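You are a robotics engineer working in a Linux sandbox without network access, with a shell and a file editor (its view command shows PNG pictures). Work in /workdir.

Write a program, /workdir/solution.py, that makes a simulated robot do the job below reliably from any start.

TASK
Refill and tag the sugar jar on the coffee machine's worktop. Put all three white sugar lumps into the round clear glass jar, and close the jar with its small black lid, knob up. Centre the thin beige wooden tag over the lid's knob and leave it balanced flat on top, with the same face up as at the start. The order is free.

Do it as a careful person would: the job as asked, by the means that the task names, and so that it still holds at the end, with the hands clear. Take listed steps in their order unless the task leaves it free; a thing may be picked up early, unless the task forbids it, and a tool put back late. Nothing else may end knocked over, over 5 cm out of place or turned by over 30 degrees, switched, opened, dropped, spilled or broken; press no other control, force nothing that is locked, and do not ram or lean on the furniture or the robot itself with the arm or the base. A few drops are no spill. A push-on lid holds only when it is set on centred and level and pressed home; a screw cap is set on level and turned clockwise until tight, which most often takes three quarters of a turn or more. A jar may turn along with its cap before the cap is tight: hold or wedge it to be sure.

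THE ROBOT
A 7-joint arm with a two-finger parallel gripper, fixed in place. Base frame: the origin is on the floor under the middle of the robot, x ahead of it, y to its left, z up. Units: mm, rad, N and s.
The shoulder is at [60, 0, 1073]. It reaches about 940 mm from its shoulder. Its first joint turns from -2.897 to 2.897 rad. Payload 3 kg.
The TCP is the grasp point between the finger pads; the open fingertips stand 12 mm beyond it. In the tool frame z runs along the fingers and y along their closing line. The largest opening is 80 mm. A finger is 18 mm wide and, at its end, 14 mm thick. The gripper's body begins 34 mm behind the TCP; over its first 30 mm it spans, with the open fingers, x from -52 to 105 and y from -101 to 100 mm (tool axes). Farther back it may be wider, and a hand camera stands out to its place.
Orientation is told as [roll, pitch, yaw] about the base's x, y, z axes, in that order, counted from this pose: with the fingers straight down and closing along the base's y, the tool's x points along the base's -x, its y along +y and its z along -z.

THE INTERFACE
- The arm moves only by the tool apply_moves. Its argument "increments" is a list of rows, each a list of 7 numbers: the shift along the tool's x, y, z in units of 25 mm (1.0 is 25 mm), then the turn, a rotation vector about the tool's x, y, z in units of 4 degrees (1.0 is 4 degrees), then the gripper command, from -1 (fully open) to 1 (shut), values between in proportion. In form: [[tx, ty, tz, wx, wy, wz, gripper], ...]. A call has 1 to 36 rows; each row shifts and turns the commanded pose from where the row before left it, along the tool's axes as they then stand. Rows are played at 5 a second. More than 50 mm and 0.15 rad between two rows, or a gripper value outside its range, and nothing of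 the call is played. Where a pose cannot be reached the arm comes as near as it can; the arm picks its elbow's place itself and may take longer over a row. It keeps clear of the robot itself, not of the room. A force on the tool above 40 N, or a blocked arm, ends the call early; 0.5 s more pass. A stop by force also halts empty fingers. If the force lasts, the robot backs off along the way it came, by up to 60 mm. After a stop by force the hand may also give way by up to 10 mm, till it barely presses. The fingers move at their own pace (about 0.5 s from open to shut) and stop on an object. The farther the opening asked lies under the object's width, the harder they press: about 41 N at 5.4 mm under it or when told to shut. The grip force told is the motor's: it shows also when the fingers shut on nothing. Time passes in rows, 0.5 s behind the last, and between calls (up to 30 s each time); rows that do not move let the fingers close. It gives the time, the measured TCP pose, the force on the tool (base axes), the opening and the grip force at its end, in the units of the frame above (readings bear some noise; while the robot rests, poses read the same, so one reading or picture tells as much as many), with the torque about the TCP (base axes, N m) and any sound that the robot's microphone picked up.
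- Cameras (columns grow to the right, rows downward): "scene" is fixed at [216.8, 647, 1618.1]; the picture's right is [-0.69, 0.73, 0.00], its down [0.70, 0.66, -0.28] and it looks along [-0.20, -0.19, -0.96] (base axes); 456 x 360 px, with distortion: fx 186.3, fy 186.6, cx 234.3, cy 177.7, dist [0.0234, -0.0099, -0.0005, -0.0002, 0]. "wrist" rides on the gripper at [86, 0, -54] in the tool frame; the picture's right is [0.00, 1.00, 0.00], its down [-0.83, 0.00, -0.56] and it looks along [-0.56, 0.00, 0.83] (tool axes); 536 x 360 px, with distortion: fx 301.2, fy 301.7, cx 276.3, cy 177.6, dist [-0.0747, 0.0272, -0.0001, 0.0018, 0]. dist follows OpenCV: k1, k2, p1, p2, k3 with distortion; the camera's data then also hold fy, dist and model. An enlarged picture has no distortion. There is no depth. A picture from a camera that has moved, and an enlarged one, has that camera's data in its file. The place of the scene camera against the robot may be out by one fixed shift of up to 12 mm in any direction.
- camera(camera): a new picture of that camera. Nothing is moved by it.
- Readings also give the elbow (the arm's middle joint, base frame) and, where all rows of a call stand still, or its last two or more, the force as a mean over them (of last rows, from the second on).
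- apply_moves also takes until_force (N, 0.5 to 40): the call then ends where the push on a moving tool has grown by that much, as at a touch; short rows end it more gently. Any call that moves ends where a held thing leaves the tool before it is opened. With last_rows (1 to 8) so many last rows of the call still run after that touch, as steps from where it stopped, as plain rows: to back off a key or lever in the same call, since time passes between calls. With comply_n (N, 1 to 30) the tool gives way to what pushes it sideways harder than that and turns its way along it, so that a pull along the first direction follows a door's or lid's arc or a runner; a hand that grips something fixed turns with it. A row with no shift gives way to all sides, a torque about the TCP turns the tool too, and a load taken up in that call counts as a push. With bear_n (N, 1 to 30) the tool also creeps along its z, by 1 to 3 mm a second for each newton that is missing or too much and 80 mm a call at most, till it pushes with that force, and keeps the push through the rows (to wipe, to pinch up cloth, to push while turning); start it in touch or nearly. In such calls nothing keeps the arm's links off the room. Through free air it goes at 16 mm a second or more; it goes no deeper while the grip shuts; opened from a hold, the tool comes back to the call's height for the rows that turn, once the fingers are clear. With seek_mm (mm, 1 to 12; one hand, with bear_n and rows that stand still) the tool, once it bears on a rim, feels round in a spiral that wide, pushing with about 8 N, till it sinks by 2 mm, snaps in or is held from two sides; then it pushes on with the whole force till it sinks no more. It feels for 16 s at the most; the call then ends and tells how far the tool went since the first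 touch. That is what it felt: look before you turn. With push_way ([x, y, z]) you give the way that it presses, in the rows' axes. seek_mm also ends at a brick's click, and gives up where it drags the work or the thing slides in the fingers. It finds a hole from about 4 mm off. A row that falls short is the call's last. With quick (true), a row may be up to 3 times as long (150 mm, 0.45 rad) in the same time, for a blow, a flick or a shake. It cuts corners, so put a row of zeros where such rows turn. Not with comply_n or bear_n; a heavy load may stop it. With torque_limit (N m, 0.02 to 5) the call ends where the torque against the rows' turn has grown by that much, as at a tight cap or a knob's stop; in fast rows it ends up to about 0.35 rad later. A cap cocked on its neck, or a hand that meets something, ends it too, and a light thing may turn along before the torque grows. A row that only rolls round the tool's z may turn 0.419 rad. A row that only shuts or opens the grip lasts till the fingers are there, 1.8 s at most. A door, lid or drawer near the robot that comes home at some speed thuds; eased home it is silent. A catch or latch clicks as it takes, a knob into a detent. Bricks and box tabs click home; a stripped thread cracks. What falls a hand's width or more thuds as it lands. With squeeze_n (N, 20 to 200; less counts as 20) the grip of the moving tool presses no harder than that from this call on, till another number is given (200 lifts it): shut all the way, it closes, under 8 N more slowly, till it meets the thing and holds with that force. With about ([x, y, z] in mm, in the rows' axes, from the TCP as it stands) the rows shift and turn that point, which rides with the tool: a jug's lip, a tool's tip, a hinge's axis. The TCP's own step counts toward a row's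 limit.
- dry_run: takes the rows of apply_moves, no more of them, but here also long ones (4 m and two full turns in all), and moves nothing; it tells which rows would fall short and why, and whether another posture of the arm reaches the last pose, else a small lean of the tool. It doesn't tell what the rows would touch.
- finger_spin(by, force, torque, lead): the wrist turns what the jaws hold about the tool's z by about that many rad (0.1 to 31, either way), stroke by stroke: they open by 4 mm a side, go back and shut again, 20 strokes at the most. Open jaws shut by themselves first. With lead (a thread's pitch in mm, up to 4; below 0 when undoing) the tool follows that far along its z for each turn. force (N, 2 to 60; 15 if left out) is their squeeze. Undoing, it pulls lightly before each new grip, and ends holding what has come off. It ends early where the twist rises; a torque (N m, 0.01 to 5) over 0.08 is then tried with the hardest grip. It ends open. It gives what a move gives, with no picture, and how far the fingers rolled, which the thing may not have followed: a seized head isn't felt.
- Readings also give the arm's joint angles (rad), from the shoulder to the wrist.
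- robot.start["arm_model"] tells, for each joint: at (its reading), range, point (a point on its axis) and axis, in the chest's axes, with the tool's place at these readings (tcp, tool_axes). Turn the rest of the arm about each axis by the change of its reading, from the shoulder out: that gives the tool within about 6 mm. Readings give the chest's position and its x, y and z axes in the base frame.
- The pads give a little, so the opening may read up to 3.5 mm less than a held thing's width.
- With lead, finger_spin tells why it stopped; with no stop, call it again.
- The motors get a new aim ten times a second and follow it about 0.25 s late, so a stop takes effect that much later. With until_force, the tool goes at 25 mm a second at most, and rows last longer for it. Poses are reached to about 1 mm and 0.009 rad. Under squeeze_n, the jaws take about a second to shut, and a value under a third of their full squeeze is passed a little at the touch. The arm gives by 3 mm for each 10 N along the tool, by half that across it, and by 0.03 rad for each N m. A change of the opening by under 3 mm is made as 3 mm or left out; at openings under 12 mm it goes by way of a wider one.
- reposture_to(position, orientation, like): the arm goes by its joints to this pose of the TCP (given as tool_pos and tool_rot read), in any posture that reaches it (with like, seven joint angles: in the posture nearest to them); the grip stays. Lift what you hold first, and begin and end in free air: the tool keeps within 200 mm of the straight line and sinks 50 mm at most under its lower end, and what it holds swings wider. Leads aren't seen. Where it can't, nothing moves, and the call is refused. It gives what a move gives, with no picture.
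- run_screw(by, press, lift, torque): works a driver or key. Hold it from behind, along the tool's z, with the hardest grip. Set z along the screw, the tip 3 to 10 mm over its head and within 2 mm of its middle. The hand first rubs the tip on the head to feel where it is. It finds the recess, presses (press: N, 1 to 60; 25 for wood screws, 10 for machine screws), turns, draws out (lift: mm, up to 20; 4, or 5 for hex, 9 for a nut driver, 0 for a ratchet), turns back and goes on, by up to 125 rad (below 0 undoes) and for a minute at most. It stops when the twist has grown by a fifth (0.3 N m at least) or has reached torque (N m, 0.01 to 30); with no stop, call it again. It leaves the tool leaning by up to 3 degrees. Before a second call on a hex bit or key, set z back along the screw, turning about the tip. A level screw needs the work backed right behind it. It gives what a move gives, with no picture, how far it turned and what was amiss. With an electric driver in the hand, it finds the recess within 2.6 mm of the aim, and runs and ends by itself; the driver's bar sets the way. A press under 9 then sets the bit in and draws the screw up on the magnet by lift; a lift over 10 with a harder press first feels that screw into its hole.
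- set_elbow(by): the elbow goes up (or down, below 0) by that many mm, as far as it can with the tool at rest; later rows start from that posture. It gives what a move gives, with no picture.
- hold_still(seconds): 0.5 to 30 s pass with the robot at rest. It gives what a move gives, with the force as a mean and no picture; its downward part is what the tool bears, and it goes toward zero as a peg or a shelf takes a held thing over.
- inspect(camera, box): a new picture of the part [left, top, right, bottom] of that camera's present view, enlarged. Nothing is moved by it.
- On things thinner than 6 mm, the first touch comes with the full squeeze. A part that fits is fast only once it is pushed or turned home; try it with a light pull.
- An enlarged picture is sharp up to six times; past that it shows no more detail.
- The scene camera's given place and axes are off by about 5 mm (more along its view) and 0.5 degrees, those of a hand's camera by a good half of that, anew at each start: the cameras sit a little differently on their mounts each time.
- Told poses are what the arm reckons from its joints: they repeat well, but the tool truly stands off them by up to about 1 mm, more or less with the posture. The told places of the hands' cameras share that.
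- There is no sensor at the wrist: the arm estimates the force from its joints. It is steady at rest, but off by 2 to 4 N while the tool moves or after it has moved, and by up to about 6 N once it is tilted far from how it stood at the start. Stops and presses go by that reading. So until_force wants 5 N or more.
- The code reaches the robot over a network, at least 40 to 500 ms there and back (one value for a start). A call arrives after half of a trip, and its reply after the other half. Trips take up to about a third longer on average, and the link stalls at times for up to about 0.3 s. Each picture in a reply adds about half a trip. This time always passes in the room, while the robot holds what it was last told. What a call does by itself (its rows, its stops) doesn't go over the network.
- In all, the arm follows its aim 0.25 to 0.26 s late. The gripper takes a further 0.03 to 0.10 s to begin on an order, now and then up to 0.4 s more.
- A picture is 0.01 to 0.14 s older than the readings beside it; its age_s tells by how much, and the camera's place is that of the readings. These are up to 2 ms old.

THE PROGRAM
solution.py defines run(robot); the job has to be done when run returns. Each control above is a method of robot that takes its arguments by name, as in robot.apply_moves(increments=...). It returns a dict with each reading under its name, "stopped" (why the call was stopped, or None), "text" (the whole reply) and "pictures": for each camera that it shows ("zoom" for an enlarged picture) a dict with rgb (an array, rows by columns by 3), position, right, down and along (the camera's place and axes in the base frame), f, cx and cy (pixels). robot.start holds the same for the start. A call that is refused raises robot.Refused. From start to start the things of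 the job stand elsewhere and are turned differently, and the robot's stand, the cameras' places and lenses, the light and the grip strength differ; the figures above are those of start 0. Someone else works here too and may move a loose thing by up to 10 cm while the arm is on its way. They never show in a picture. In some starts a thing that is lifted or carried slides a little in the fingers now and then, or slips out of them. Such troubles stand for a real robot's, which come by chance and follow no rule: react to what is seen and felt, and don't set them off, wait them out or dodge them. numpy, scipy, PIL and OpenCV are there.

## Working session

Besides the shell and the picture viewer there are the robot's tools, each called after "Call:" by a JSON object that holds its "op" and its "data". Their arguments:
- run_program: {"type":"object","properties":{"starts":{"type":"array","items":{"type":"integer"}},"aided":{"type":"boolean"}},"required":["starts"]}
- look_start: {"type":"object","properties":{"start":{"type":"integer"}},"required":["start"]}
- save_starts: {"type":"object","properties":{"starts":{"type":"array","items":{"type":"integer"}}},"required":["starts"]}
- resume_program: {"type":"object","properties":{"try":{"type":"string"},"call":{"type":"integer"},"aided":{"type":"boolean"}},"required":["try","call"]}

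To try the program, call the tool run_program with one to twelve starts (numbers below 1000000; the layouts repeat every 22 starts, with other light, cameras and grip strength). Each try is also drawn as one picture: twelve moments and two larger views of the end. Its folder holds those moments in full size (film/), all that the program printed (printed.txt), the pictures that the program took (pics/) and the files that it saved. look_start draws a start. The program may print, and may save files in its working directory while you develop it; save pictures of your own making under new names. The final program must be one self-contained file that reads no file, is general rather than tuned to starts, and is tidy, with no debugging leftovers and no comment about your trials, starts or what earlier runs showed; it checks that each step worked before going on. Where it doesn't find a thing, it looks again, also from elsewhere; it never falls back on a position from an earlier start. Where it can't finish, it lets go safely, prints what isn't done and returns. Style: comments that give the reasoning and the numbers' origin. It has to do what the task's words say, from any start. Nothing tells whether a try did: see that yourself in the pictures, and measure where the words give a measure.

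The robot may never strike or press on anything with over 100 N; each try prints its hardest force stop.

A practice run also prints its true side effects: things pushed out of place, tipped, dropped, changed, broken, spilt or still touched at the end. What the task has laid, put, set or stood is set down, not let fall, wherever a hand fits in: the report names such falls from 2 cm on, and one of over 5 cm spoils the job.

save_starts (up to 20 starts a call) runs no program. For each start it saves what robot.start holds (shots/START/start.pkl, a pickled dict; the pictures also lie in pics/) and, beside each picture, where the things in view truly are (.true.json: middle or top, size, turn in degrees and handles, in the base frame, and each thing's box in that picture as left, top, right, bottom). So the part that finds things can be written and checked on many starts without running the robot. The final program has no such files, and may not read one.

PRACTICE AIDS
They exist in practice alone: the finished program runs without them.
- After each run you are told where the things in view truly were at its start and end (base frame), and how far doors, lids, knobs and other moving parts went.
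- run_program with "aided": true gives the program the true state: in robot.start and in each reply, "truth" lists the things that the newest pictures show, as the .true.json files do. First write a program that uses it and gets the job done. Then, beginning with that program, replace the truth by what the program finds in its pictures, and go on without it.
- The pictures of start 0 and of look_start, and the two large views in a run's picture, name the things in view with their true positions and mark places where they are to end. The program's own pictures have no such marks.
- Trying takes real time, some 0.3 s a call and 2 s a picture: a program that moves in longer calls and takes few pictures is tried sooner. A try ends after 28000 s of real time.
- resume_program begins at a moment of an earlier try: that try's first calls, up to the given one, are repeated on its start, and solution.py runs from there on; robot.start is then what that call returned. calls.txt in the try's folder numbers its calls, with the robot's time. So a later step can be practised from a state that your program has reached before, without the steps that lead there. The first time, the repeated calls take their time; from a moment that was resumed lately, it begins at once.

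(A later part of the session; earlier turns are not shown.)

```bash
cd /workdir && cat src/e_see.py
```

```text
# -------------------------------------------------------------------------------------- seeing

class View:
    """A picture of the hand camera. mount holds the TCP's place in the camera's own axes, and
    the turn by which those are off from the told ones; without it the told camera counts."""

    def __init__(self, picture, pose, opening, mount=None):
        self.picture, self.pose, self.opening = picture, pose, opening
        self.rgb = picture["rgb"].astype(np.float32)
        self.grey = self.rgb.mean(2)
        self.focus = np.array([picture["f"], picture.get("fy", picture["f"])])
        self.centre = np.array([picture["cx"], picture["cy"]])
        self.dist = np.array(picture.get("dist", np.zeros(5)), float)
        self.remount(mount)
        # Where the picture shows more than the fingers; 5 px are left for the mount's error.
        self.free = np.zeros(self.grey.shape, np.uint8)
        self.free[3:-3, 3:-3] = 1
        for finger in np.split(fingers(opening), 2):
            for part in (finger[finger[:, 2] > -10], finger[finger[:, 2] < -5]):
                self.cover(part @ axes_of(pose).T + pose[:3])

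    def remount(self, mount):
        told = np.column_stack([self.picture[axis] for axis in ("right", "down", "along")])
        left, _, right = np.linalg.svd(told)
        self.place, self.axes = np.array(self.picture["position"]), left @ right
        if mount is not None:
            self.axes = self.axes @ turn(mount[3:])
            self.place = self.pose[:3] - self.axes @ mount[:3]

    def cover(self, points):
        hull = cv2.convexHull(self.project(points).round().astype(np.int32))
        cv2.fillConvexPoly(self.free, hull, 0)
        cv2.polylines(self.free, [hull], True, 0, 9)

    def past(self, *things):
        """The same view, less what the things hide."""
        view = copy.copy(self)
        view.free = self.free.copy()
        for thing in things:
            points = thing.placed(thing.corners())
            if ((points - self.place) @ self.axes[:, 2]).min() > 5:
                view.cover(points)
        return view

    def project(self, points):
        local = (points - self.place) @ self.axes
        x, y = np.moveaxis(local[..., :2] / np.maximum(local[..., 2:], 1e-2), -1, 0)
        k1, k2, p1, p2, k3 = self.dist
        r2 = np.minimum(x * x + y * y, 3)
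        gain = 1 + r2 * (k1 + r2 * (k2 + r2 * k3))
        bent = [x * gain + 2 * p1 * x * y + p2 * (r2 + 2 * x * x),
                y * gain + 2 * p2 * x * y + p1 * (r2 + 2 * y * y)]
        return (np.stack(bent, -1) * self.focus + self.centre).clip(-1e4, 1e4)

    def rays(self, pixels):
        """Directions in the camera's own axes."""
        flat = cv2.undistortPoints(((pixels - self.centre) / self.focus)[:, None], np.eye(3),
                                   self.dist)[:, 0]
        return np.column_stack([flat, np.ones(len(flat))])

    def sample(self, image, pixels):
        return cv2.remap(image, np.float32(pixels), None, cv2.INTER_LINEAR)

    def flatten(self, grid):
        """The picture on a grid of places, and where the grid is in view."""
        pixels = self.project(grid)
        return self.sample(self.rgb, pixels), self.sample(self.free, pixels) > 0

    def sees(self, points, room, things):
        """Which of the points lie in the picture, with nothing known before them."""
        seen = self.sample(self.free, self.project(points)[None])[0] > 0
        way = self.place - points
        length = np.linalg.norm(way, axis=1)[:, None, None]
        line = points[:, None] + way[:, None] * np.linspace(0, 1, 30)[1:, None] ** 2
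        line += way[:, None] / length * 3
        gaps = [room.distance(line, [Room.TRAY] + Room.BREWER) + 3]
        gaps += [thing.distance(line) for thing in things]
        return seen & (np.min(gaps, axis=(0, 2)) > 0)


def level_grid(frame, u, v, h, mm=1.0):
    """Places on a level plane, for these ranges in a room's axes."""
    across, along = np.meshgrid(np.arange(*u, mm), np.arange(*v, mm))
    return np.stack([across, along, np.full_like(across, h)], -1) @ frame.axes.T + frame.origin


def pattern_axes(half, mm, yaw):
    """The coordinates of a square pattern's pixels, turned by yaw."""
    x, y = np.meshgrid(*[np.arange(-(half // mm), half // mm + 1) * mm] * 2)
    return x * np.cos(yaw) + y * np.sin(yaw), y * np.cos(yaw) - x * np.sin(yaw)


def ripple(view, grid, fine, coarse):
    """The flattened picture's detail between two sizes (in pixels), whatever the light."""
    rgb, seen = view.flatten(grid)
    bright = np.log(rgb.mean(2) + 20)
    detail = cv2.GaussianBlur(bright, (0, 0), fine) - cv2.GaussianBlur(bright, (0, 0), coarse)
    seen = cv2.erode(np.uint8(seen), np.ones((7, 7), np.uint8)) > 0
    return detail * seen, seen


def peak(scores):
    """The highest score, and its (row, column) to a fraction of a pixel."""
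    place = np.array(np.unravel_index(scores.argmax(), scores.shape))
    exact = place.astype(float)
    for axis, step in enumerate(np.eye(2, dtype=int)):
        if 0 < place[axis] < scores.shape[axis] - 1:
            before, top, after = (scores[tuple(place + k * step)] for k in (-1, 0, 1))
            exact[axis] += (before - after) / min(2 * (before - 2 * top + after), -1e-9)
    return scores.max(), exact


def find_grille(views, frame, half, yaws, mm):
    """The room, from the drip grille's ten bright bars, and how well they match (0 to 1).
    The search covers a square about the frame's origin, and these turns from its axes."""
    # The bars are 100 mm long and 11 mm apart; their middle lies 64.5 mm from the tray's front.
    grid = level_grid(frame, (-half, half), (64.5 - half, 64.5 + half), 20.5, mm)
    image = sum(ripple(view, grid, 0.7, 5 / mm)[0].clip(-0.25, 0.25) for view in views)
    # A faint chequer keeps the parts out of view from matching.
    image += np.float32(np.indices(image.shape).sum(0) % 2 - 0.5) * 0.03
    best = (0, None, 0)
    for yaw in yaws:
        u, v = pattern_axes(70, mm, yaw)
        bars = -np.cos(v * 2 * np.pi / 11) * (np.abs(u) < 50) * (np.abs(v) < 55)
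        score, place = peak(cv2.matchTemplate(image, np.float32(bars - bars.mean()),
                                              cv2.TM_CCORR_NORMED))
        if score > best[0]:
            best = (score, place + 70 // mm, yaw)
    score, (row, column), yaw = best
    middle = frame.at(column * mm - half, row * mm + 64.5 - half, 0)
    room = Room(middle, frame.yaw + yaw)
    if room.axes[:, 1] @ middle < 0:    # the wall is on the side away from the robot
        room = Room(middle, room.yaw + np.pi)
    return Room(room.at(0, -64.5, 0), wrap(room.yaw)), score


def solve(misfit, values, spread, scale):
    """Least squares from these values on. Each value is taken to lie within about its spread of
    zero, and misfits well over scale count for little."""
    for _ in range(4):
        miss = misfit(values)
        slope = np.column_stack([misfit(values + step) - miss
                                 for step in np.diag(spread) / 100]) * 100
        weighted = slope.T / (1 + (miss / scale) ** 2)
        values = values - spread * np.linalg.solve(weighted @ slope + np.eye(len(values)),
                                                   weighted @ miss + values / spread)
    return values


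def speckle_pairs(views, room, reach):
    """For each two views, the rays on which both see the same patches of the worktop."""
    grid = level_grid(room, (-285, 340), (-185, 150), 0)
    flat = [ripple(view, grid, 1.2, 8) for view in views]
    half, edge = 20, 20 + reach
    pairs = []
    for i, j in itertools.combinations(range(len(views)), 2):
        matches = []
        for row, column in itertools.product(*(range(edge, n - edge, 25) for n in grid.shape[:2])):
            small = np.s_[row - half:row + half + 1, column - half:column + half + 1]
            large = np.s_[row - edge:row + edge + 1, column - edge:column + edge + 1]
            # Strong contrast comes from things that stand above the worktop.
            if (flat[i][1][small].all() and flat[j][1][large].all()
                    and np.abs(flat[i][0][small]).max() < 0.7):
                score, place = peak(cv2.matchTemplate(flat[j][0][large], flat[i][0][small],
                                                      cv2.TM_CCOEFF_NORMED))
                if score > 0.8 and np.abs(place - reach).max() < reach - 0.5:
                    here = grid[row, column]
                    matches.append((here, here + room.axes[:, :2] @ (place[::-1] - reach)))
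        if matches:
            pairs.append([(view, view.rays(view.project(places))) for view, places
                          in zip((views[i], views[j]), np.swapaxes(matches, 0, 1))])
    return pairs


def calibrate(views, room):
    """The camera's mount and the worktop's height. The fingers in the pictures tell where the
    camera sits; its turn and the height are those at which the views agree on the speckle."""
    seen = []
    for view in views:
        pads = fit(Thing("pads", view.pose[:3], axes_of(view.pose)), [view], room, [],
                   np.array([5, 5, 5, 0.003, 0.0002, 0.0002]), axes_of(view.pose))
        if pads.score > 0.8:
            seen.append((pads.foot - view.place) @ view.axes)
    if not seen:
        raise Trouble("the fingers aren't to be seen")
    tcp = np.median(seen, axis=0)

    def on_top(view, rays, top):
        rays = rays @ view.axes.T
        return (view.place + rays * (top - view.place[2]) / rays[:, 2:])[:, :2].ravel()

    def misfit(values):
        for view in views:
            view.remount(np.r_[tcp, values[:3]])
        top = room.top + values[3]
        # A view's patches share the error of its told pose, so each counts as if 6 mm unsure.
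        return np.concatenate([on_top(*a, top) - on_top(*b, top) for a, b in pairs]) / 6

    values = np.zeros(4)
    for reach in (12, 4):
        pairs = speckle_pairs(views, Room(room.at(0, 0, values[3]), room.yaw), reach)
        if sum(len(pair[0][1]) for pair in pairs) < 60:
            raise Trouble("the views of the worktop don't agree")
        values = solve(misfit, values, np.array([0.004, 0.004, 0.004, 20]), reach / 20)
        misfit(values)
    return np.r_[tcp, values[:3]], room.top + values[3]


def outline(thing, view):
    """Points on the thing's outline in this view and the outline's way there, in its own axes."""
    if thing.kind == "jar":
        points = circle(RIM_R, RIM_H, 72)
        return points, np.cross(UP, points) / RIM_R
    if thing.kind == "pads":
        # Where each dark pad meets its pale finger: along the finger, and across the pad's heel.
        ends = np.array([[[7.7, 9.7, 9], [8.8, 9.7, -4.5]], [[7.5, 8.1, -6.1], [-7.5, 8.1, -6.1]]])
        ends = ends + [0, view.opening / 2, 0]
        ends = np.vstack([ends, ends * [1, -1, 1]])
        return (np.vstack([np.linspace(a, b, 14) for a, b in ends]),
                np.repeat(ends[:, 1] - ends[:, 0], 14, axis=0) / 15)
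    corners = thing.corners()
    pixels = view.project(thing.placed(corners))
    order = cv2.convexHull(np.float32(pixels), returnPoints=False)[:, 0]
    points, ways = [], []
    for a, b in zip(order, np.roll(order, -1)):
        count = int(np.clip(np.linalg.norm(pixels[b] - pixels[a]) / 3, 1, 20))
        way = corners[b] - corners[a]
        points += [corners[a] + way * share for share in np.linspace(0.05, 0.95, count + 2)[1:-1]]
        ways += [way / max(np.linalg.norm(way), 1e-9)] * count
    return np.array(points), np.array(ways)


def find_edges(thing, view, reach, room, others):
    """Looks across the thing's outline, up to reach mm either way, for its edge.
    Returns, for each point in view: the point, the edge's pixel, the normal and the contrast."""
    points, ways = outline(thing, view)
    places = thing.placed(points)
    seen = view.sees(places, room, others) | (thing.kind == "pads")
    if seen.sum() < 5:
        return None
    pixels = view.project(places)
    normals = (view.project(thing.placed(points + ways * 0.1)) - pixels)[:, ::-1] * [1, -1]
    normals /= np.linalg.norm(normals, axis=1)[:, None] + 1e-9
    normals *= np.sign(((pixels - pixels.mean(0)) * normals).sum(1))[:, None]
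    points, pixels, normals = points[seen], pixels[seen], normals[seen]
    scale = view.focus[0] / np.linalg.norm(places.mean(0) - view.place)     # pixels to the mm
    if thing.kind == "jar":
        # The bead shows as a bright line 3.5 mm wide.
        width = max(1.4 * scale, 1.0)
        x = np.arange(-int(width * 12), int(width * 12) + 1) / 4 / width
        kernel = (1 - x * x) * np.exp(-x * x / 2)
    else:
        x = np.arange(-12, 13) / 4
        kernel = x * np.exp(-x * x / 2) * (1 if thing.kind in ("lid", "pads") else -1)
    kernel = (kernel - kernel.mean()) / np.abs(kernel).sum() * 2
    count = int(max(reach * scale, 1.5) * 4)
    offsets = np.arange(-count - len(x) // 2, count + len(x) // 2 + 1) / 4
    profile = view.sample(view.grey, pixels[:, None] + normals[:, None] * offsets[:, None])
    windows = np.lib.stride_tricks.sliding_window_view(profile, len(x), axis=1)
    response = windows @ kernel
    best = response.argmax(1)
    rows = np.arange(len(best))
    contrast = response[rows, best] / (windows.mean(2)[rows, best] + 20)
    contrast[(best == 0) | (best == 2 * count)] = 0
    return points, pixels + normals * (best - count)[:, None] / 4, normals, contrast


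# How far a thing may be off its guess: shifts along, and turns about, three axes.
STANDING = np.array([6, 6, 0.02, 0.0002, 0.0002, 0.3])      # flat on what bears it
PERCHED = np.array([6, 6, 3, 0.05, 0.05, 0.3])              # on the jar, perhaps askew
# In the tool's axes: a held thing may slide between the pads, and swing about their line.
HELD = np.array([6, 0.3, 3, 0.01, 0.1, 0.01])


def fit(thing, views, room, others, spread=STANDING, axes=np.eye(3), reach=6):
    """The thing moved until its outline lies on the edges in the pictures, with its score."""
    least = {"jar": 0.1, "lid": 0.15}.get(thing.kind, 0.25)     # contrast that counts as an edge

    def changed(change):
        return thing.changed(axes @ change[:3], axes @ change[3:])

    def misses(change):
        now = changed(change)
        return [((view.project(now.placed(points)) - pixels) * normals).sum(1)
                for view, points, pixels, normals, _ in marks]

    def misfit(change):
        return np.concatenate([miss * (mark[4] > least)
                               for miss, mark in zip(misses(change), marks)])

    change = np.zeros(6)
    for span in (reach, reach / 2, reach / 4, 0.8):
        marks = [(view, find_edges(changed(change), view, span, room, others)) for view in views]
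        marks = [(view, *found) for view, found in marks if found]
        if not marks:
            return None
        change = solve(misfit, change, spread, 0.3 + span / 2)
    found = changed(change)
    # A box needs most of its outline in view; of a round thing, an arc tells enough.
    needed = 0.3 if thing.size is None else 0.6
    shares = []
    for miss, (view, points, *_, contrast) in zip(misses(change), marks):
        near = 1.0 + 0.4 * view.focus[0] / np.linalg.norm(found.foot - view.place)
        hits = np.sum((np.abs(miss) < near) & (contrast > least))
        shares.append(hits / max(len(points), needed * len(outline(found, view)[0])))
    # Glare may spoil a view, so the better half of the views tells the score.
    found.score = np.mean(sorted(shares)[len(shares) // 2:])
    return found


def lid_scores(view, grid, mm):
    """The lid is as dark as the worktop, so single edges mislead. It is told by a smooth face
    within a round edge: for each place, the edge's steepness over the face's, as a logarithm."""
    rgb, seen = view.flatten(grid)
    seen = cv2.erode(np.float32(seen), np.ones((5, 5), np.uint8))
    image = cv2.GaussianBlur(np.log(rgb + 20), (0, 0), 1.2 / mm)
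    along_u, along_v = (cv2.Sobel(image, -1, *way) / 8 / mm for way in ((1, 0), (0, 1)))
    u, v = pattern_axes(40, mm, 0)
    radius = np.hypot(u, v)
    edge = np.clip(1 - np.abs(radius - LID_R) / mm, 0, 1)
    face = np.abs(radius - 25) < 8

    def total(values, pattern):
        return cv2.filter2D(np.float32(values * seen), -1, np.float32(pattern / pattern.sum()),
                            borderType=cv2.BORDER_CONSTANT)

    def steepness(slope):
        # The limits keep the grain, and a short piece of a bright edge, from counting for much.
        return np.log(np.sqrt((slope ** 2).mean(2)).clip(max=0.05) + 0.002)

    outer = np.mean([total(steepness(along_u * np.cos(way) + along_v * np.sin(way)),
                           edge * (np.abs(wrap(np.arctan2(v, u) - way, np.pi)) < np.pi / 16))
                     for way in np.arange(8) * np.pi / 8], axis=0)
    inner = total(steepness(np.hypot(along_u, along_v) * 0.7), face)
    edge_seen, face_seen = total(1, edge).clip(0.01), total(1, face).clip(0.01)
    dark = total(rgb.mean(2), face) < 90 * face_seen
    return (outer / edge_seen - inner / face_seen) * (dark & (edge_seen > 0.6) & (face_seen > 0.6))


def find_lid(views, room, level, near=None):
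    """The lid, standing at this height anywhere or else within 10 mm of a thing, as a list."""
    ranges, mm = [(-330, 385), (-230, 300)], 1.5
    if near is not None:
        ranges, mm = [(middle - 52, middle + 52) for middle in room.local(near.foot)[:2]], 0.75
    grid = level_grid(room, *ranges, level + DISC_H[1], mm)
    scores = np.max([lid_scores(view, grid, mm) for view in views], axis=0)
    feet = grid - UP * (level + DISC_H[1])
    scores *= (room.inset(feet) > 0) & (room.distance(feet) > 15)
    if near is not None:
        scores *= np.linalg.norm((feet - near.foot)[..., :2], axis=2) < 10
    score, (row, column) = peak(scores)
    lid = Thing("lid", room.at(ranges[0][0] + column * mm, ranges[1][0] + row * mm, level))
    lid.score = score
    # The lid scores from 1.0 to 1.7, other things up to 0.8.
    return [lid] if score > 0.92 else []


def match_held_lid(lid, view):
    """The lid in the fingers, from its whole outline tried at all small slides and swings."""
    axes = axes_of(view.pose)

    def toward_camera(points):
        return (lid.placed(points) - lid.foot) @ axes[:, 0]

    disc, ways = outline(lid, view)
    disc = np.vstack([disc + ways * mm for mm in (-2, 0, 2)])
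    knob, face = circle(KNOB_R, LID_H - 0.5), circle(26, 12)
    points = np.vstack([disc, knob])
    ways = np.vstack([ways, ways, ways, np.cross(UP, knob) / KNOB_R])
    pixels = view.project(lid.placed(points))
    # The fingers leave the disc's near half in view, and between them the far side of the knob.
    used = (np.r_[toward_camera(disc) > -12, toward_camera(knob) < -6]
            & (view.sample(view.free, pixels[None])[0] > 0))
    normals = (view.project(lid.placed(points + ways * 0.1)) - pixels)[used, ::-1] * [1, -1]
    normals /= np.linalg.norm(normals, axis=1)[:, None]
    x, y, z = ((lid.placed(points[used]) - view.pose[:3]) @ axes).T
    # With bright parts cut off, the jar's rim draws no more than a speckle does.
    face = view.project(lid.placed(face[toward_camera(face) > 5]))
    shade = np.median(view.sample(view.grey, face[None]))
    image = np.minimum(view.grey, 1.5 * shade + 10) / (shade + 20)
    best = np.zeros(3)      # the slide along the tool's x and z, and the swing
    for blur, step, counts in ((1.5, 1, (12, 8, 9)), (1, 0.3, (7, 7, 7))):
        smooth = cv2.GaussianBlur(image, (0, 0), blur)
        slopes = np.dstack([cv2.Sobel(smooth, -1, 1, 0), cv2.Sobel(smooth, -1, 0, 1)]) * blur / 3.2
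        changes = np.array(list(itertools.product(*(range(-n, n + 1) for n in counts))))
        changes = best + changes * [0.8, 0.8, 0.025] * step
        along, down, swing = changes.T[..., None]
        moved = np.stack([np.cos(swing) * x + np.sin(swing) * z + along, y + 0 * swing,
                          np.cos(swing) * z - np.sin(swing) * x + down], -1)
        across = view.sample(slopes, view.project(moved @ axes.T + view.pose[:3])) * normals
        scores = np.sqrt(np.abs(across.sum(-1))).mean(1)
        best = changes[scores.argmax()]
    swing = axes[:, 1] * best[2]
    arm = lid.foot - view.pose[:3]
    found = lid.changed(turn(swing) @ arm - arm + axes @ [best[0], 0, best[1]], swing)
    found.score = scores.max()
    return found


# For each kind: the height above its foot at which it is looked for, and the turns to try.
SEARCH = {"lump": (8, [0]), "tag": (4, np.arange(0, np.pi, 0.175)), "jar": (RIM_H, [0]),
          "coaster": (COASTER_H, [0])}


def contrast_pattern(kind, yaw, mm):
    """Weights for the kind's bright parts, less those for the dark ones next to them."""
    u, v = pattern_axes({"lump": 24, "coaster": 68}.get(kind, 54), mm, yaw)
    radius = np.hypot(u, v)
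    if kind == "lump":
        bright, dark = radius < 7, np.abs(radius - 20) < 3
    elif kind == "tag":
        outside = np.maximum(np.abs(u) - TAG[0] / 2, np.abs(v) - TAG[1] / 2)
        bright, dark = np.abs(outside + 5) < 3, np.abs(outside - 5) < 3
    elif kind == "jar":
        bright, dark = np.abs(radius - RIM_R) < 2, np.abs(np.abs(radius - RIM_R) - 5) < 1.5
    else:
        bright, dark = np.abs(radius - COASTER_R + 5) < 3, np.abs(radius - COASTER_R - 6) < 3
    return np.float32(bright / bright.sum() - dark / dark.sum())


def propose(kind, view, room, level, count):
    """Where in this view the kind, standing at this height, looks likeliest to be."""
    mm = 1.5
    height, yaws = SEARCH[kind]
    grid = level_grid(room, (-350, 400), (-250, 300), level + height, mm)
    rgb, seen = view.flatten(grid)
    bright = np.log(rgb[..., 2 if kind == "lump" else 0] + 20)
    bright[~seen] = np.log(60)      # about the worktop's own brightness
    scores = np.array([cv2.filter2D(bright, -1, contrast_pattern(kind, yaw, mm)) for yaw in yaws])
    best = scores.max(0) * (room.inset(grid) > 8)
    found = []
    for _ in range(count):
        row, column = np.unravel_index(best.argmax(), best.shape)
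        if best[row, column] < (0.15 if kind == "jar" else 0.4):
            break
        yaw = room.yaw + yaws[scores[:, row, column].argmax()]
        found.append(Thing(kind, grid[row, column] - UP * height, turn(UP * yaw)))
        cv2.circle(best, (int(column), int(row)), int(14 / mm), 0, -1)
    return found


def fit_lump(lump, views, room, others):
    """The best fit among the lump's turns, standing flat or on its side."""
    fits = []
    for size, yaws in ((LUMP, (0, 0.52, 1.05)), (LUMP[[0, 2, 1]], (0, 0.79, 1.57, 2.36))):
        for yaw in yaws:
            guess = Thing("lump", lump.foot, turn(UP * (lump.yaw + yaw)), size)
            fits.append(fit(guess, views, room, others))
        best = max(fits, key=lambda found: found.score if found else 0)
        if best is None or not 0.45 < best.score < 0.9:
            break
    return best


SURE = {"lump": 0.7, "tag": 0.6, "jar": 0.55, "lid": 0.55, "coaster": 0.6}


def find(kind, views, room, others, level=0.0):
    """All things of this kind that stand at this height in the views, the surest first."""
    found, tried = [], []
    for view in views:
        for guess in propose(kind, view, room, level, 8 if kind == "lump" else 3):
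            if (any(guess.apart(thing) < 4 for thing in tried)
                    or any(guess.apart(thing) < 12 for thing in found)):
                continue
            tried.append(guess)
            thing = (fit_lump if kind == "lump" else fit)(guess, views, room, others)
            if thing and thing.score > SURE[kind] and all(thing.apart(old) > 10 for old in found):
                found.append(thing)
    return sorted(found, key=lambda thing: -thing.score)
```

```bash
cd /workdir && sed -n 1,420p src/f_job.py
```

```text
# ------------------------------------------------------------------------------------- the job

# Places to look over the worktop from: u, v, h, yaw from facing the wall, pitch. The first three
# show all of it; the others look behind things, and vary the posture for the calibration.
LOOKOUTS = [(0, -230, 365, 0, 0), (170, -170, 300, 0.7, 0), (-170, -190, 300, -0.7, 0),
            (-170, -60, 230, 0, 0.3), (-30, -180, 200, 0, -0.35), (190, -60, 230, 0, 0.3)]
ZERO = np.zeros(6)
# For each kind: the opening to come with, the squeeze, and the widths that tell of a good hold.
GRIPS = {"lump": (30, 20, (9, 20)), "lid": (36, 35, (13, 20)), "tag": (62, 20, (43, 51))}
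# For each kind: the height at which it is let go in or on the jar, and the hover above that.
# The fingers widen behind their pads and would meet the rim with the TCP 19 mm below it, so they
# go 12 mm deep with a lump. From higher hovers the wrist would reach the wall cupboard.
SEATS = {"lump": (JAR_H - 12, 60), "lid": (SEAT_H, 40), "tag": (KNOB_H, 27)}
LEANS = (0, -0.15, 0.15, -0.3, 0.3)     # pitches that gain reach, or room beside the brewer

# A way to work somewhere: how awkward it is, the opening, and its poses from a hover on.
Way = collections.namedtuple("Way", "cost opening poses")


def way_down(cost, opening, pose, room):
    """The way along the fingers, with a halt 30 mm short of the pose."""
    hover = backed(pose, max(room.top + HOVER - pose[2], 30))
    return Way(cost, opening, [hover, backed(pose, 30), pose])


def entries(poses, room):
    """A way's poses as they are; then, in case the brewer overhangs them, with the hand coming
    down before or beside the halt and sliding in from there, 10 mm lower."""
    yield poses
    if len(poses) == 3:
        hover, halt, last = poses
        for u, v in ((0, -70), (70, 0), (-70, 0)):
            aside, low = room.axes @ [u, v, 0], backed(halt, -10)
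            yield [shifted(hover, aside), shifted(low, aside), low, last]


def grasps(thing, room, leans=None):
    """The ways to take the thing squarely, with these leans; without them, in any manner."""
    opening = GRIPS[thing.kind][0]
    period = {"lump": np.pi / 2, "tag": np.pi, "lid": np.pi / 6}[thing.kind]
    turns, skews = np.arange(0, 2 * np.pi - 0.1, period), [0]
    manners = [(0, opening, 0, 0, 0)]   # cost, opening, roll, and the shifts ahead and aside
    if leans is None:
        leans = np.linspace(-0.7, 0.7, 15)      # beyond that the hand's body meets the worktop
        if thing.kind == "lump":
            # Up to 0.4 rad askew, the shutting pads turn a thing square to themselves.
            skews = [0, -0.2, 0.2, -0.4, 0.4]
            # With more roll the higher pad would pass over the lump. In a corner the hand may
            # also come wide open and off centre: one finger then rakes the lump in.
            manners += [(0.4, opening, roll, 0, 0) for roll in (-0.1, 0.1)]
            manners += [(1, 80, 0, 0, aside) for aside in (-28, 28)]
        elif thing.kind == "tag":
            skews = [0, -0.2, 0.2, -0.4, 0.4]
            manners = [(abs(ahead) / 50, 72, 0, ahead, 0) for ahead in (0, -28, 28)]
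    ways = []
    for side, skew, pitch, manner in itertools.product(turns, skews, leans, manners):
        cost, opening, roll, ahead, aside = manner
        yaw = (room.facing if thing.kind == "lid" else thing.yaw) + side
        pose = np.r_[thing.foot + turn(UP * yaw) @ [ahead, 0, 0], yaw + skew, pitch, roll]
        axes = axes_of(pose)
        if thing.kind == "lid":
            # The pads cover the knob, with the fingertips 20 mm above the lid's underside.
            aim, tips = LID_H - 10, 20
        else:
            aim, tips = thing.size[2] / 2, 3
        # The thing's middle, or the knob's, comes to lie 4 mm from the pads' ends.
        pose = shifted(pose, UP * aim - axes[:, 2] * (TIP - 4) + axes[:, 1] * aside)
        pose[2] = thing.foot[2] + tips - (fingers(opening) @ axes[2]).min()
        cost += abs(pitch) + 1.5 * abs(skew) + 0.1 * abs(wrap(yaw - room.facing))
        ways.append(way_down(cost, opening, pose, room))
    return ways


def pose_over(place, yaw, held):
    """The pose at which a held thing (given for the ZERO pose) stands level on the place."""
    x, y, z = FINGERS_DOWN @ held.axes[:, 2]
    pose = np.array([0, 0, 0, yaw, np.arctan2(x, np.hypot(y, z)), np.arctan(y / z)])
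    return shifted(pose, place - held.carried(ZERO, pose).foot)


class Job:
    TRIES = 6

    def __init__(self, robot):
        self.robot = robot
        self.arm = Arm(robot)
        self.chain = Chain(robot.start)
        self.mount = None
        self.room = None
        self.things = []        # what stands about, as last seen
        self.held = None        # what is in the fingers, as it would lie with the hand at ZERO
        self.filled = 0
        self.closed = self.tagged = False

    # ---- what is known

    def all(self, kind):
        return [thing for thing in self.things if thing.kind == kind]

    def the(self, kind):
        if not self.all(kind):
            raise Trouble(f"the {kind} isn't to be seen")
        return self.all(kind)[0]

    def others(self, *things):
        return [other for other in self.things if other not in things]

    def on_jar(self, thing):
        return thing.foot[2] > self.room.top + JAR_H / 2

    def jar_things(self):
        """The jar, and the lid if that is on it."""
        return [self.the("jar")] + [lid for lid in self.all("lid") if self.on_jar(lid)]

    # ---- looking

    def look(self, box=None):
        self.arm.rest()
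        reply = (self.robot.camera(camera="wrist") if box is None
                 else self.robot.inspect(camera="wrist", box=box))
        picture, = reply["pictures"].values()
        return View(picture, self.arm.pose, self.arm.opening, self.mount)

    def first_views(self):
        """The start's picture; then, for as long as asked, pictures all round."""
        arm = self.arm
        yield View(self.robot.start["pictures"]["wrist"], arm.pose, arm.opening, self.mount)
        # Nothing is known of the room yet. So the hand draws back toward the shoulder, stays
        # high, and turns about the wrist, 200 mm above it.
        shoulder = self.chain.points[0]
        x, y, _ = arm.pose[:3] - shoulder
        bearing, reach = np.arctan2(y, x), np.hypot(x, y)
        wrist = arm.pose[:3] + UP * 200 - np.array([x, y, 0]) * np.clip(1 - 400 / reach, 0, 0.15)
        for pitch, turns in ((-0.3, (0, 0.8, 1.6, -0.8, -1.6)), (0.1, (-1.2, -0.4, 0.4, 1.2))):
            for yaw in bearing + np.array(turns):
                pose = backed(np.r_[wrist, yaw, pitch, 0], -200)
                pose[3] += 2 * np.pi * np.round((arm.pose[3] - yaw) / (2 * np.pi))
                if self.chain.follow(arm.joints, steps(arm.pose, pose, 30, 0.2)):
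                    arm.sweep([pose])
                    yield self.look()
                    yield self.look([134, 70, 402, 250])    # far off, the bars blur unless enlarged

    def find_room(self):
        for view in self.first_views():
            frame = Room(np.r_[view.pose[:2], USUAL_TOP], 0)
            self.room, score = find_grille([view], frame, 760, np.arange(0, np.pi, 0.06), 2)
            # Other things match by up to 0.35.
            if score > 0.45:
                break
        else:
            raise Trouble("the coffee machine isn't to be seen")
        views = self.look_round(LOOKOUTS[:3])
        self.room, score = find_grille(views, self.room, 110, np.arange(-0.07, 0.07, 0.01), 1)
        self.take_stock(views)
        views += self.look_round(LOOKOUTS[3:])
        self.mount, self.room.origin[2] = calibrate(views, self.room)
        self.room, _ = find_grille(views, self.room, 90, np.arange(-0.03, 0.03, 0.003), 0.5)
        self.take_stock(views)

    def look_round(self, lookouts):
        """The views from those of the lookouts that the arm can reach."""
        views = []
        for u, v, h, yaw, pitch in lookouts:
            pose = np.r_[self.room.at(u, v, h), self.room.facing + yaw, pitch, 0]
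            route = self.planner(self.things).route(self.arm.joints, self.arm.pose, pose)
            if route:
                self.arm.sweep(route[0])
                views.append(self.look())
        return views

    def find_jar(self, views):
        """The open jar; or, if it was last seen closed, the jar and its lid; or nothing."""
        if any(map(self.on_jar, self.all("lid"))):
            return self.find_closed_jar(views)
        return find("jar", views, self.room, [])[:1]

    def find_closed_jar(self, views):
        for lid in find_lid(views, self.room, SEAT_H):
            lid = fit(lid, views, self.room, [])    # the glass has to show round it
            if lid and lid.score > SURE["lid"]:
                return [Thing("jar", lid.foot - UP * SEAT_H), lid]
        return []

    def take_stock(self, views):
        if not views:
            raise Trouble("there is no way to look over the worktop")
        room = self.room
        jars = find("jar", views, room, [])[:1]
        self.closed = self.closed and not jars      # a lid that sits right hides the rim
        coasters = find("coaster", views, room, jars)[:1]
        lids, beside_jar = [], [view.past(*jars) for view in views]
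        for lid in [] if self.closed else find_lid(beside_jar, room, COASTER_H / 2):
            bare = any(lid.apart(coaster) > COASTER_R for coaster in coasters)
            lids = find_lid(beside_jar, room, 0 if bare else COASTER_H, lid)
        things = (jars + lids if jars and lids else self.find_closed_jar(views) or jars + lids)
        tags = (find("tag", views, room, things) or find("tag", views, room, [], KNOB_H))[:1]
        if not things and any(map(self.on_jar, tags)):      # the tag hides the lid
            things = self.jar_things()
        things += coasters + tags
        self.things = things + [lump for lump in find("lump", views, room, things)
                                if all(thing.distance(lump.foot + UP * 6) > 3 for thing in things)]

    def survey(self):
        """Looks everything over anew; if the count is wrong, from more places."""
        views = self.look_round(LOOKOUTS[:3])
        self.take_stock(views)
        if (not all(self.all(kind) for kind in ("jar", "lid", "tag"))
                or len(self.all("lump")) != max(3 - self.filled, 0)):
            self.take_stock(views + self.look_round(LOOKOUTS[3:]))

    def confirm(self, thing, view):
        """Measures the thing again where it was last seen."""
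        beside = [other for other in self.things if other.apart(thing) > 20]
        if thing.kind == "lid" and not self.on_jar(thing):
            level = thing.foot[2] - self.room.top
            found, = find_lid([view.past(self.the("jar"))], self.room, level, thing) or [None]
        else:
            found = fit(thing, [view], self.room, beside)
        if found is None or found.score < 0.8 * SURE[thing.kind]:
            if view.sees(thing.placed(outline(thing, view)[0]), self.room, beside).mean() < 0.7:
                return thing
            raise Trouble(f"the {thing.kind} is no longer where it was")
        self.things = self.others(thing) + [found]
        return found

    def mind_jar(self, view):
        """The jar is the one loose thing that is tall enough to be in the hand's way."""
        old, found = self.jar_things(), self.find_jar([self.past_load(view)])
        if found and 8 < found[0].apart(old[0]) < 130:
            self.things = self.others(*old) + found
            raise Trouble("the jar is no longer where it was")

    def past_load(self, view):
        return view.past(self.held.carried(ZERO, view.pose)) if self.held else view

    def measure_jar(self, view):
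        """Measures the jar by its rim, or by its lid. Returns whether it stood where expected."""
        old = self.jar_things()
        found = fit(old[-1], [self.past_load(view)], self.room, [])
        if found is None or found.score < 0.8 * SURE[found.kind]:
            return False
        self.things = self.others(*old) + [found]
        if found.kind == "lid":
            self.things.append(Thing("jar", found.foot - UP * SEAT_H))
        return True

    def check_jar(self, view):
        if not self.measure_jar(view):
            raise Trouble("the jar is no longer where it was")

    def seek_jar(self):
        """Looks for the jar from higher up, with the load kept over the worktop."""
        old = self.jar_things()
        u, v, _ = self.room.local(old[0].foot)
        for lookout in ((u, min(v + 30, -40), 260, 0, 0.1), (u, -150, 260, 0, 0),
                        (u / 2, -120, 300, -u / 400, 0)):
            found = self.find_jar([self.past_load(view) for view in self.look_round([lookout])])
            if found:
                self.things = self.others(*old) + found
                return
        raise Trouble("the jar isn't to be seen")

    def measure_held(self, view):
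        """Where the load lies in the fingers now: it may have slid, or swung about the pads."""
        guess = self.held.carried(ZERO, view.pose)
        if guess.kind == "lid":
            found = match_held_lid(guess, view)
            # The match is good to 2 mm and 4 degrees: within that, the grasp tells it better.
            if (np.linalg.norm(found.foot - guess.foot) < 2.5
                    and found.axes[:, 2] @ guess.axes[:, 2] > np.cos(0.1)):
                return
        else:
            found = fit(guess, [view], self.room, [], HELD, axes_of(view.pose), 8)
            if found is None or found.score < 0.45:
                raise Trouble(f"the {guess.kind} isn't to be seen in the fingers")
        self.held = found.carried(view.pose, ZERO)

    # ---- planning

    def planner(self, things, opening=None):
        load = None
        if self.held and self.held.kind != "lump":
            x, y, _ = self.held.corners().max(0)
            load = self.held.placed(box_skin((-x, x), (-y, y), (0, 4), 12)) @ FINGERS_DOWN
        return Planner(self.chain, self.room, things, opening or self.arm.opening, load)

    def reaches(self, planner, pose):
        return any(planner.arm_gap(arrival, pose) > planner.TIGHT - 1
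                   for _, arrival in planner.arrivals(self.arm.joints, self.arm.pose, pose))

    def fits(self, way, aims):
        """Whether hand and arm find room at the way's end."""
        planner, last = self.planner(self.others(*aims), way.opening), way.poses[-1]
        return planner.hand_gap(last) >= planner.TIGHT and self.reaches(planner, last)

    def plan(self, ways, things, aims):
        """Finds the best way that the arm can reach and follow, touching none of the things but
        the aims. Returns the route to its hover and the way, or None."""
        joints, here = self.arm.joints, self.arm.pose
        beside = [thing for thing in things if thing not in aims]
        planners = {opening: self.planner(beside, opening) for opening in {w.opening for w in ways}}
        queue = sorted((way.cost, number, False) for number, way in enumerate(ways))
        while queue:
            cost, number, weighed = heapq.heappop(queue)
            way = ways[number]
            close, last = planners[way.opening], way.poses[-1]
            if not weighed:
                # Each mm of gap that is missing to 16 mm counts like 2 degrees of lean.
                gap = close.hand_gap(last)
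                if gap >= close.TIGHT:
                    heapq.heappush(queue, (cost + 0.035 * max(16 - gap, 0), number, True))
            elif self.reaches(close, last):
                for poses in entries(way.poses, self.room):
                    line = np.vstack([poses[0], path(poses, 15, 1)])
                    if all(close.hand_gap(pose) >= close.TIGHT for pose in line[::-1]):
                        route = self.planner(things, way.opening).route(joints, here, poses[0])
                        if route and close.clear(route[1], line) is not None:
                            return route[0], way._replace(poses=poses)
        return None

    def approach(self, plan):
        """Goes to the plan's hover, and returns its way."""
        if plan is None:
            raise Trouble("the hand finds no room")
        route, way = plan
        if not self.held:
            self.arm.grip(way.opening)
        self.arm.sweep(route)
        return way

    def check_way(self, corners, aims):
        """Poses that were corrected after a closer look may use up half of the least gap."""
        poses = path([self.arm.pose, *map(self.arm.near, corners)], 15, 0.1)
        planner = self.planner(self.others(*aims))
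        if planner.clear(self.arm.joints, poses, planner.TIGHT / 2) is None:
            raise Trouble("the hand's way is no longer clear")

    def plan_seat(self, load, things):
        """The plan for putting this load (given for the ZERO pose) into or onto the jar."""
        room, (height, hover) = self.room, SEATS[load.kind]
        jar, = [thing for thing in things if thing.kind == "jar"]
        place = jar.foot + UP * height
        ways = []
        for yaw in room.facing + np.arange(-8, 8) * np.pi / 8:
            # Edges show best with the dark worktop, not the floor, behind jar and load.
            behind = room.inset(place + turn(UP * yaw)[:, 0] * 150)
            cost = 0.1 * abs(yaw - room.facing) - min(behind, 60) / 600
            # With a lump it is the hand that has to be centred, and it may lean as it likes.
            poses = ([np.r_[place, yaw, lean, 0] for lean in LEANS] if load.kind == "lump"
                     else [pose_over(place, yaw, load)])
            ways += [Way(cost + abs(pose[4]), GRIPS[load.kind][0], [shifted(pose, UP * hover), pose])
                     for pose in poses]
        return self.plan(ways, things, [jar, *filter(self.on_jar, things)])

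    def plan_grasp(self, thing, things):
        """Lid and tag have to be taken with a lean with which they can also be set on the jar."""
        def settable(lean):
            grasp = grasps(thing, self.room, [lean])[0].poses[-1]
            return self.plan_seat(thing.carried(grasp, ZERO), things)

        if thing.kind == "lump":
            return self.plan(grasps(thing, self.room), things, [thing])
        for lean in LEANS:
            plan = self.plan(grasps(thing, self.room, [lean]), things, [thing])
            if plan and settable(lean):
                return plan
        return None

    def plan_put_down(self):
        """The plan for setting the load down in the open, so that it is easy to take again."""
        room, ways = self.room, []
        for u, v in itertools.product(range(-200, 300, 50), (-120, -70)):
            place = room.at(u, v, 0)
            gap = min([thing.distance(place) for thing in self.things if thing.kind != "jar"]
                      + [jar.distance(place) - 70 for jar in self.all("jar")]
                      + [room.distance(place)])
            if gap > 55:
                for yaw in room.facing + np.arange(-4, 4) * np.pi / 4:
                    cost = abs(u) / 300 + abs(yaw - room.facing) / 3 - min(gap, 100) / 100
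                    ways.append(way_down(cost, self.arm.opening + 14,
                                         pose_over(place, yaw, self.held), room))
        return self.plan(ways, self.things, [])

    # ---- taking and carrying

    def raise_elbow(self):
        """Move by move the elbow drifts aside, till the shoulder is at its limits. So it is set
        upright again now and then, in the free air before the worktop."""
        arm = self.arm
        if abs(arm.joints[2]) > 0.6 and self.look_round([(0, -260, 300, 0, 0)]):
            x, y, _ = arm.pose[:3] - self.chain.points[0]
            arm.reposture([np.arctan2(y, x), arm.joints[1], 0, arm.joints[3], 0, *arm.joints[5:]])

    def plan_push(self, thing):
        """The shortest push of the jar after which the hand fits in at the thing, and can still
        set a tag on top."""
        room, jar, beside = self.room, self.the("jar"), self.others(*self.jar_things())
        taking = [way for way in grasps(thing, room) if self.fits(way, [thing, *self.jar_things()])]
        tag = Thing("tag", -UP * TIP)
        away = np.arctan2(*(jar.foot - thing.foot)[1::-1])
        bearings = away + np.array(sorted(np.arange(-6, 7) * np.pi / 12, key=abs))
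        for length, bearing in itertools.product((45, 70, 95), bearings):
            ahead = turn(UP * bearing)[:, 0]
            moved = [part.changed(ahead * length) for part in self.jar_things()]
            wall = moved[0].placed(circle(JAR_R + 8, 2))
            gaps = [room.inset(wall), room.distance(wall)]
            if np.min(gaps + [other.distance(wall) for other in beside]) < 0:
                continue
            # The fingertips push 25 mm up, where the jar can't tip. 60 mm apart they cradle it,
            # so that it follows even 0.5 rad askew. The hand leans away to keep its body off the
            # glass; it touches with the TCP 54 mm from the jar's middle.
            ways = []
            for askew in (0, -0.25, 0.25, -0.5, 0.5):
                touch = np.r_[jar.foot + turn(UP * (bearing + askew)) @ [-54, 0, 30],
                              bearing + askew + np.pi, 0.65, 0]
                start = shifted(touch, turn(UP * (bearing + askew)) @ [-12, 0, 0])
                ways.append(Way(abs(askew), 60, [backed(start, 130), start, touch,
                                                 shifted(touch, ahead * length)]))
            plan = self.plan(ways, self.things, self.jar_things())
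            if (plan and self.plan(taking, beside + moved, [thing])
```

```bash
cd /workdir && sed -n 420,900p src/f_job.py
```

```text
            if (plan and self.plan(taking, beside + moved, [thing])
                    and self.plan_seat(tag, beside + moved)):
                return plan, moved
        raise Trouble(f"the hand finds no room at the {thing.kind}")

    def make_room(self, thing):
        """Slides the jar aside, so that the hand fits in at the thing beside it."""
        plan, moved = self.plan_push(thing)
        hover, start, touch, end = self.approach(plan).poses
        self.look()
        self.arm.go(start)
        self.look()
        self.things = self.others(*self.jar_things()) + moved
        for pose in (touch, end):
            self.arm.feel(pose, 15)
        self.look()
        self.arm.go(self.arm.pose + start - touch)
        self.withdraw()

    def take(self, thing, plan):
        """Goes to the thing, measuring it twice on the way, and lifts it."""
        arm = self.arm
        _, squeeze, (narrowest, widest) = GRIPS[thing.kind]
        way = self.approach(plan)
        *entry, halt, grasp = way.poses
        halt = halt - grasp
        for corners in (entry[1:], []):
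            view = self.look()
            if not self.on_jar(thing):
                self.mind_jar(view)
            old, thing = thing, self.confirm(thing, view)
            spin = 0 if thing.kind == "lid" else wrap(thing.yaw - old.yaw)
            grasp = grasp + np.r_[thing.foot - old.foot, spin, 0, 0]
            self.check_way([*corners, grasp + halt, grasp], [thing])
            for pose in [*corners, grasp + halt]:
                arm.go(pose)
        if thing.kind == "tag":
            # The pads need all 4 mm of the tag's edge, so they find the worktop by touch.
            arm.go(shifted(grasp, UP * 6))
            arm.feel(shifted(grasp, -UP * 8))
            if arm.pose[2] > grasp[2]:
                raise Trouble("the fingers didn't come down beside the tag")
        elif arm.feel(grasp) and arm.pose[2] > grasp[2] + 2:
            raise Trouble(f"the fingers met something on the way to the {thing.kind}")
        held = thing.carried(arm.pose, ZERO)
        held.foot[1] = 0        # the fingers centre it as they shut
        arm.grip(0, squeeze_n=squeeze)
        if not narrowest < arm.opening < widest:
            arm.grip(way.opening)
            raise Trouble(f"the fingers didn't get the {thing.kind}")
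        self.held, self.things = held, self.others(thing)
        arm.sweep([arm.pose + halt, *map(arm.near, entry[::-1])], 15)
        self.check_hold()

    def put_down(self):
        """Sets the load on the worktop; there it comes to lie flat again."""
        arm = self.arm
        way = self.approach(self.plan_put_down())
        *entry, last = way.poses
        self.mind_jar(self.look())
        for pose in entry[1:]:
            arm.go(pose)
        arm.feel(backed(last, -10))
        if arm.pose[2] > last[2] + 15:
            raise Trouble(f"the {self.held.kind} met something on its way down")
        arm.grip(way.opening)
        self.held = None
        arm.sweep([arm.near(pose) for pose in entry[::-1]], 10)

    def fetch(self, kind):
        """Takes the thing of this kind that is nearest to the jar; or, if the hand finds no room
        there, the next one. If it finds room at none, the thing or the jar has to give way."""
        for _ in range(3):
            self.raise_elbow()
            self.the(kind)
            things = sorted(self.all(kind), key=self.the("jar").apart)
            for thing in things:
                plan = self.plan_grasp(thing, self.things)
                if plan:
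                    return self.take(thing, plan)
            plan = kind != "lump" and self.plan(grasps(thing, self.room), self.things, [thing])
            if plan:
                self.take(thing, plan)
                self.put_down()
            else:
                self.make_room(things[0])
            self.survey()
        raise Trouble(f"the hand finds no room at the {kind}")

    def holding(self):
        return self.held is not None and self.arm.opening > GRIPS[self.held.kind][2][0]

    def check_hold(self):
        if not self.holding():
            raise Trouble(f"the {self.held.kind} has slipped out of the fingers")

    def bring(self):
        """Carries the load to its hover over the jar, wherever that is now.
        Returns the view from there."""
        self.the("jar")
        for _ in range(4):
            self.approach(self.plan_seat(self.held, self.things))
            view = self.look()
            self.check_hold()
            if self.measure_jar(view):
                return view
            self.seek_jar()
        raise Trouble("the jar doesn't stay in its place")

    def set_on_jar(self, force):
        """Centres the load over the jar and lowers it until it bears.
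        Returns by how much it then stands too high."""
        arm, height = self.arm, SEATS[self.held.kind][0]
        self.measure_held(self.bring())
        for _ in range(3):
            seat = pose_over(self.the("jar").foot + UP * height, arm.pose[3], self.held)
            self.check_way([shifted(seat, UP * 15), seat], self.jar_things())
            arm.go(shifted(seat, UP * 15))
            view = self.look()
            self.check_hold()
            self.measure_held(view)
            if self.held.kind == "tag":     # the lid would hide the rim from here
                self.check_jar(view)
            load = self.held.carried(ZERO, arm.pose)
            if load.apart(self.the("jar")) < 1.2 and load.tilt < 0.04:
                break
        else:
            raise Trouble(f"the {load.kind} doesn't keep still in the fingers")
        seat = pose_over(self.the("jar").foot + UP * height, arm.pose[3], self.held)
        if not arm.feel(shifted(seat, -UP * 8), force, 2):
            raise Trouble(f"the {load.kind} met nothing to stand on")
        return arm.pose[2] - seat[2]

    def let_go(self, by, rise):
        self.arm.grip(self.arm.opening + by)
        self.held = None
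        self.arm.sweep([shifted(self.arm.pose, UP * 10)], 4)
        self.arm.sweep([shifted(self.arm.pose, UP * (rise - 10))], 15)

    # ---- the three steps

    def add_lump(self):
        arm = self.arm
        self.fetch("lump")
        self.bring()
        inside = np.r_[self.the("jar").foot + UP * SEATS["lump"][0], arm.pose[3:]]
        arm.go(shifted(inside, UP * 35))
        self.check_jar(self.look())
        inside[:2] = self.the("jar").foot[:2]
        if arm.feel(inside) and arm.pose[2] > inside[2] + 6:
            raise Trouble("the fingers met the jar's rim")
        self.check_hold()
        self.let_go(5, 60)
        self.filled += 1

    def fill_jar(self):
        while self.all("lump"):
            self.add_lump()
            if not self.all("lump"):
                self.survey()   # none may be left on the worktop

    def close_jar(self):
        self.fetch("lid")
        # On the rim instead of in the mouth, the plug would stand 6 mm high.
        if self.set_on_jar(10) > 3.5:
            raise Trouble("the lid doesn't sink into the jar")
        rim = self.the("jar")
        self.things.append(Thing("lid", rim.foot + UP * SEAT_H))
        self.let_go(14, 40)
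        # The plug has 3.5 mm of play in the mouth.
        if not self.measure_jar(self.look()) or self.the("lid").apart(rim) > 4:
            raise Trouble("the lid doesn't sit in the jar's mouth")
        self.closed = True

    def place_tag(self):
        if not self.closed:
            self.close_jar()
        self.fetch("tag")
        if self.set_on_jar(6) > 4:
            raise Trouble("the tag doesn't lie on the knob")
        self.check_jar(self.look())
        tag = Thing("tag", self.the("jar").foot + UP * KNOB_H,
                    turn(UP * self.held.carried(ZERO, self.arm.pose).yaw))
        self.things.append(tag)
        self.let_go(14, 27)
        tag = self.confirm(tag, self.look())
        if tag.score < SURE["tag"] or tag.apart(self.the("lid")) > 3:
            raise Trouble("the tag doesn't lie flat and centred")
        for view in self.look_round(LOOKOUTS[:1]):
            self.confirm(tag, view)
        self.tagged = True

    # ---- setbacks

    def withdraw(self):
        """Back along the fingers, the way the hand came, till the fingertips are above the jar."""
        arm = self.arm
        rise = self.room.top + HOVER + 2 - arm.pose[2]
        if rise > 0:
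            arm.feel(backed(arm.pose, rise / -axes_of(arm.pose)[2, 2]), 20, 5)

    def clear_hand(self):
        self.arm.rest()
        if not self.holding():
            self.held = None
        self.withdraw()
        if self.held:
            self.put_down()

    def persist(self, step):
        """Does the step. After a setback, it begins anew with an empty hand and a new look."""
        for attempt in range(self.TRIES):
            try:
                if attempt:
                    self.clear_hand()
                    self.survey()
                return step()
            except Trouble as trouble:
                print(f"Setback: {trouble}.")
        self.clear_hand()
        self.survey()

    def work(self):
        self.find_room()
        self.persist(self.fill_jar)
        self.persist(self.close_jar)
        if self.closed:
            self.persist(self.place_tag)

    def undone(self):
        return [words for words, done in (
            (f"only {self.filled} of the lumps are known to be in the jar", self.filled >= 3),
            ("the jar isn't closed", self.closed),
            ("the tag isn't on the knob", self.tagged)) if not done]


def run(robot):
    job = Job(robot)
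    try:
        job.work()
    except Trouble as trouble:
        print(f"Stopped: {trouble}.")
    for words in job.undone():
        print(f"Not done: {words}.")
```

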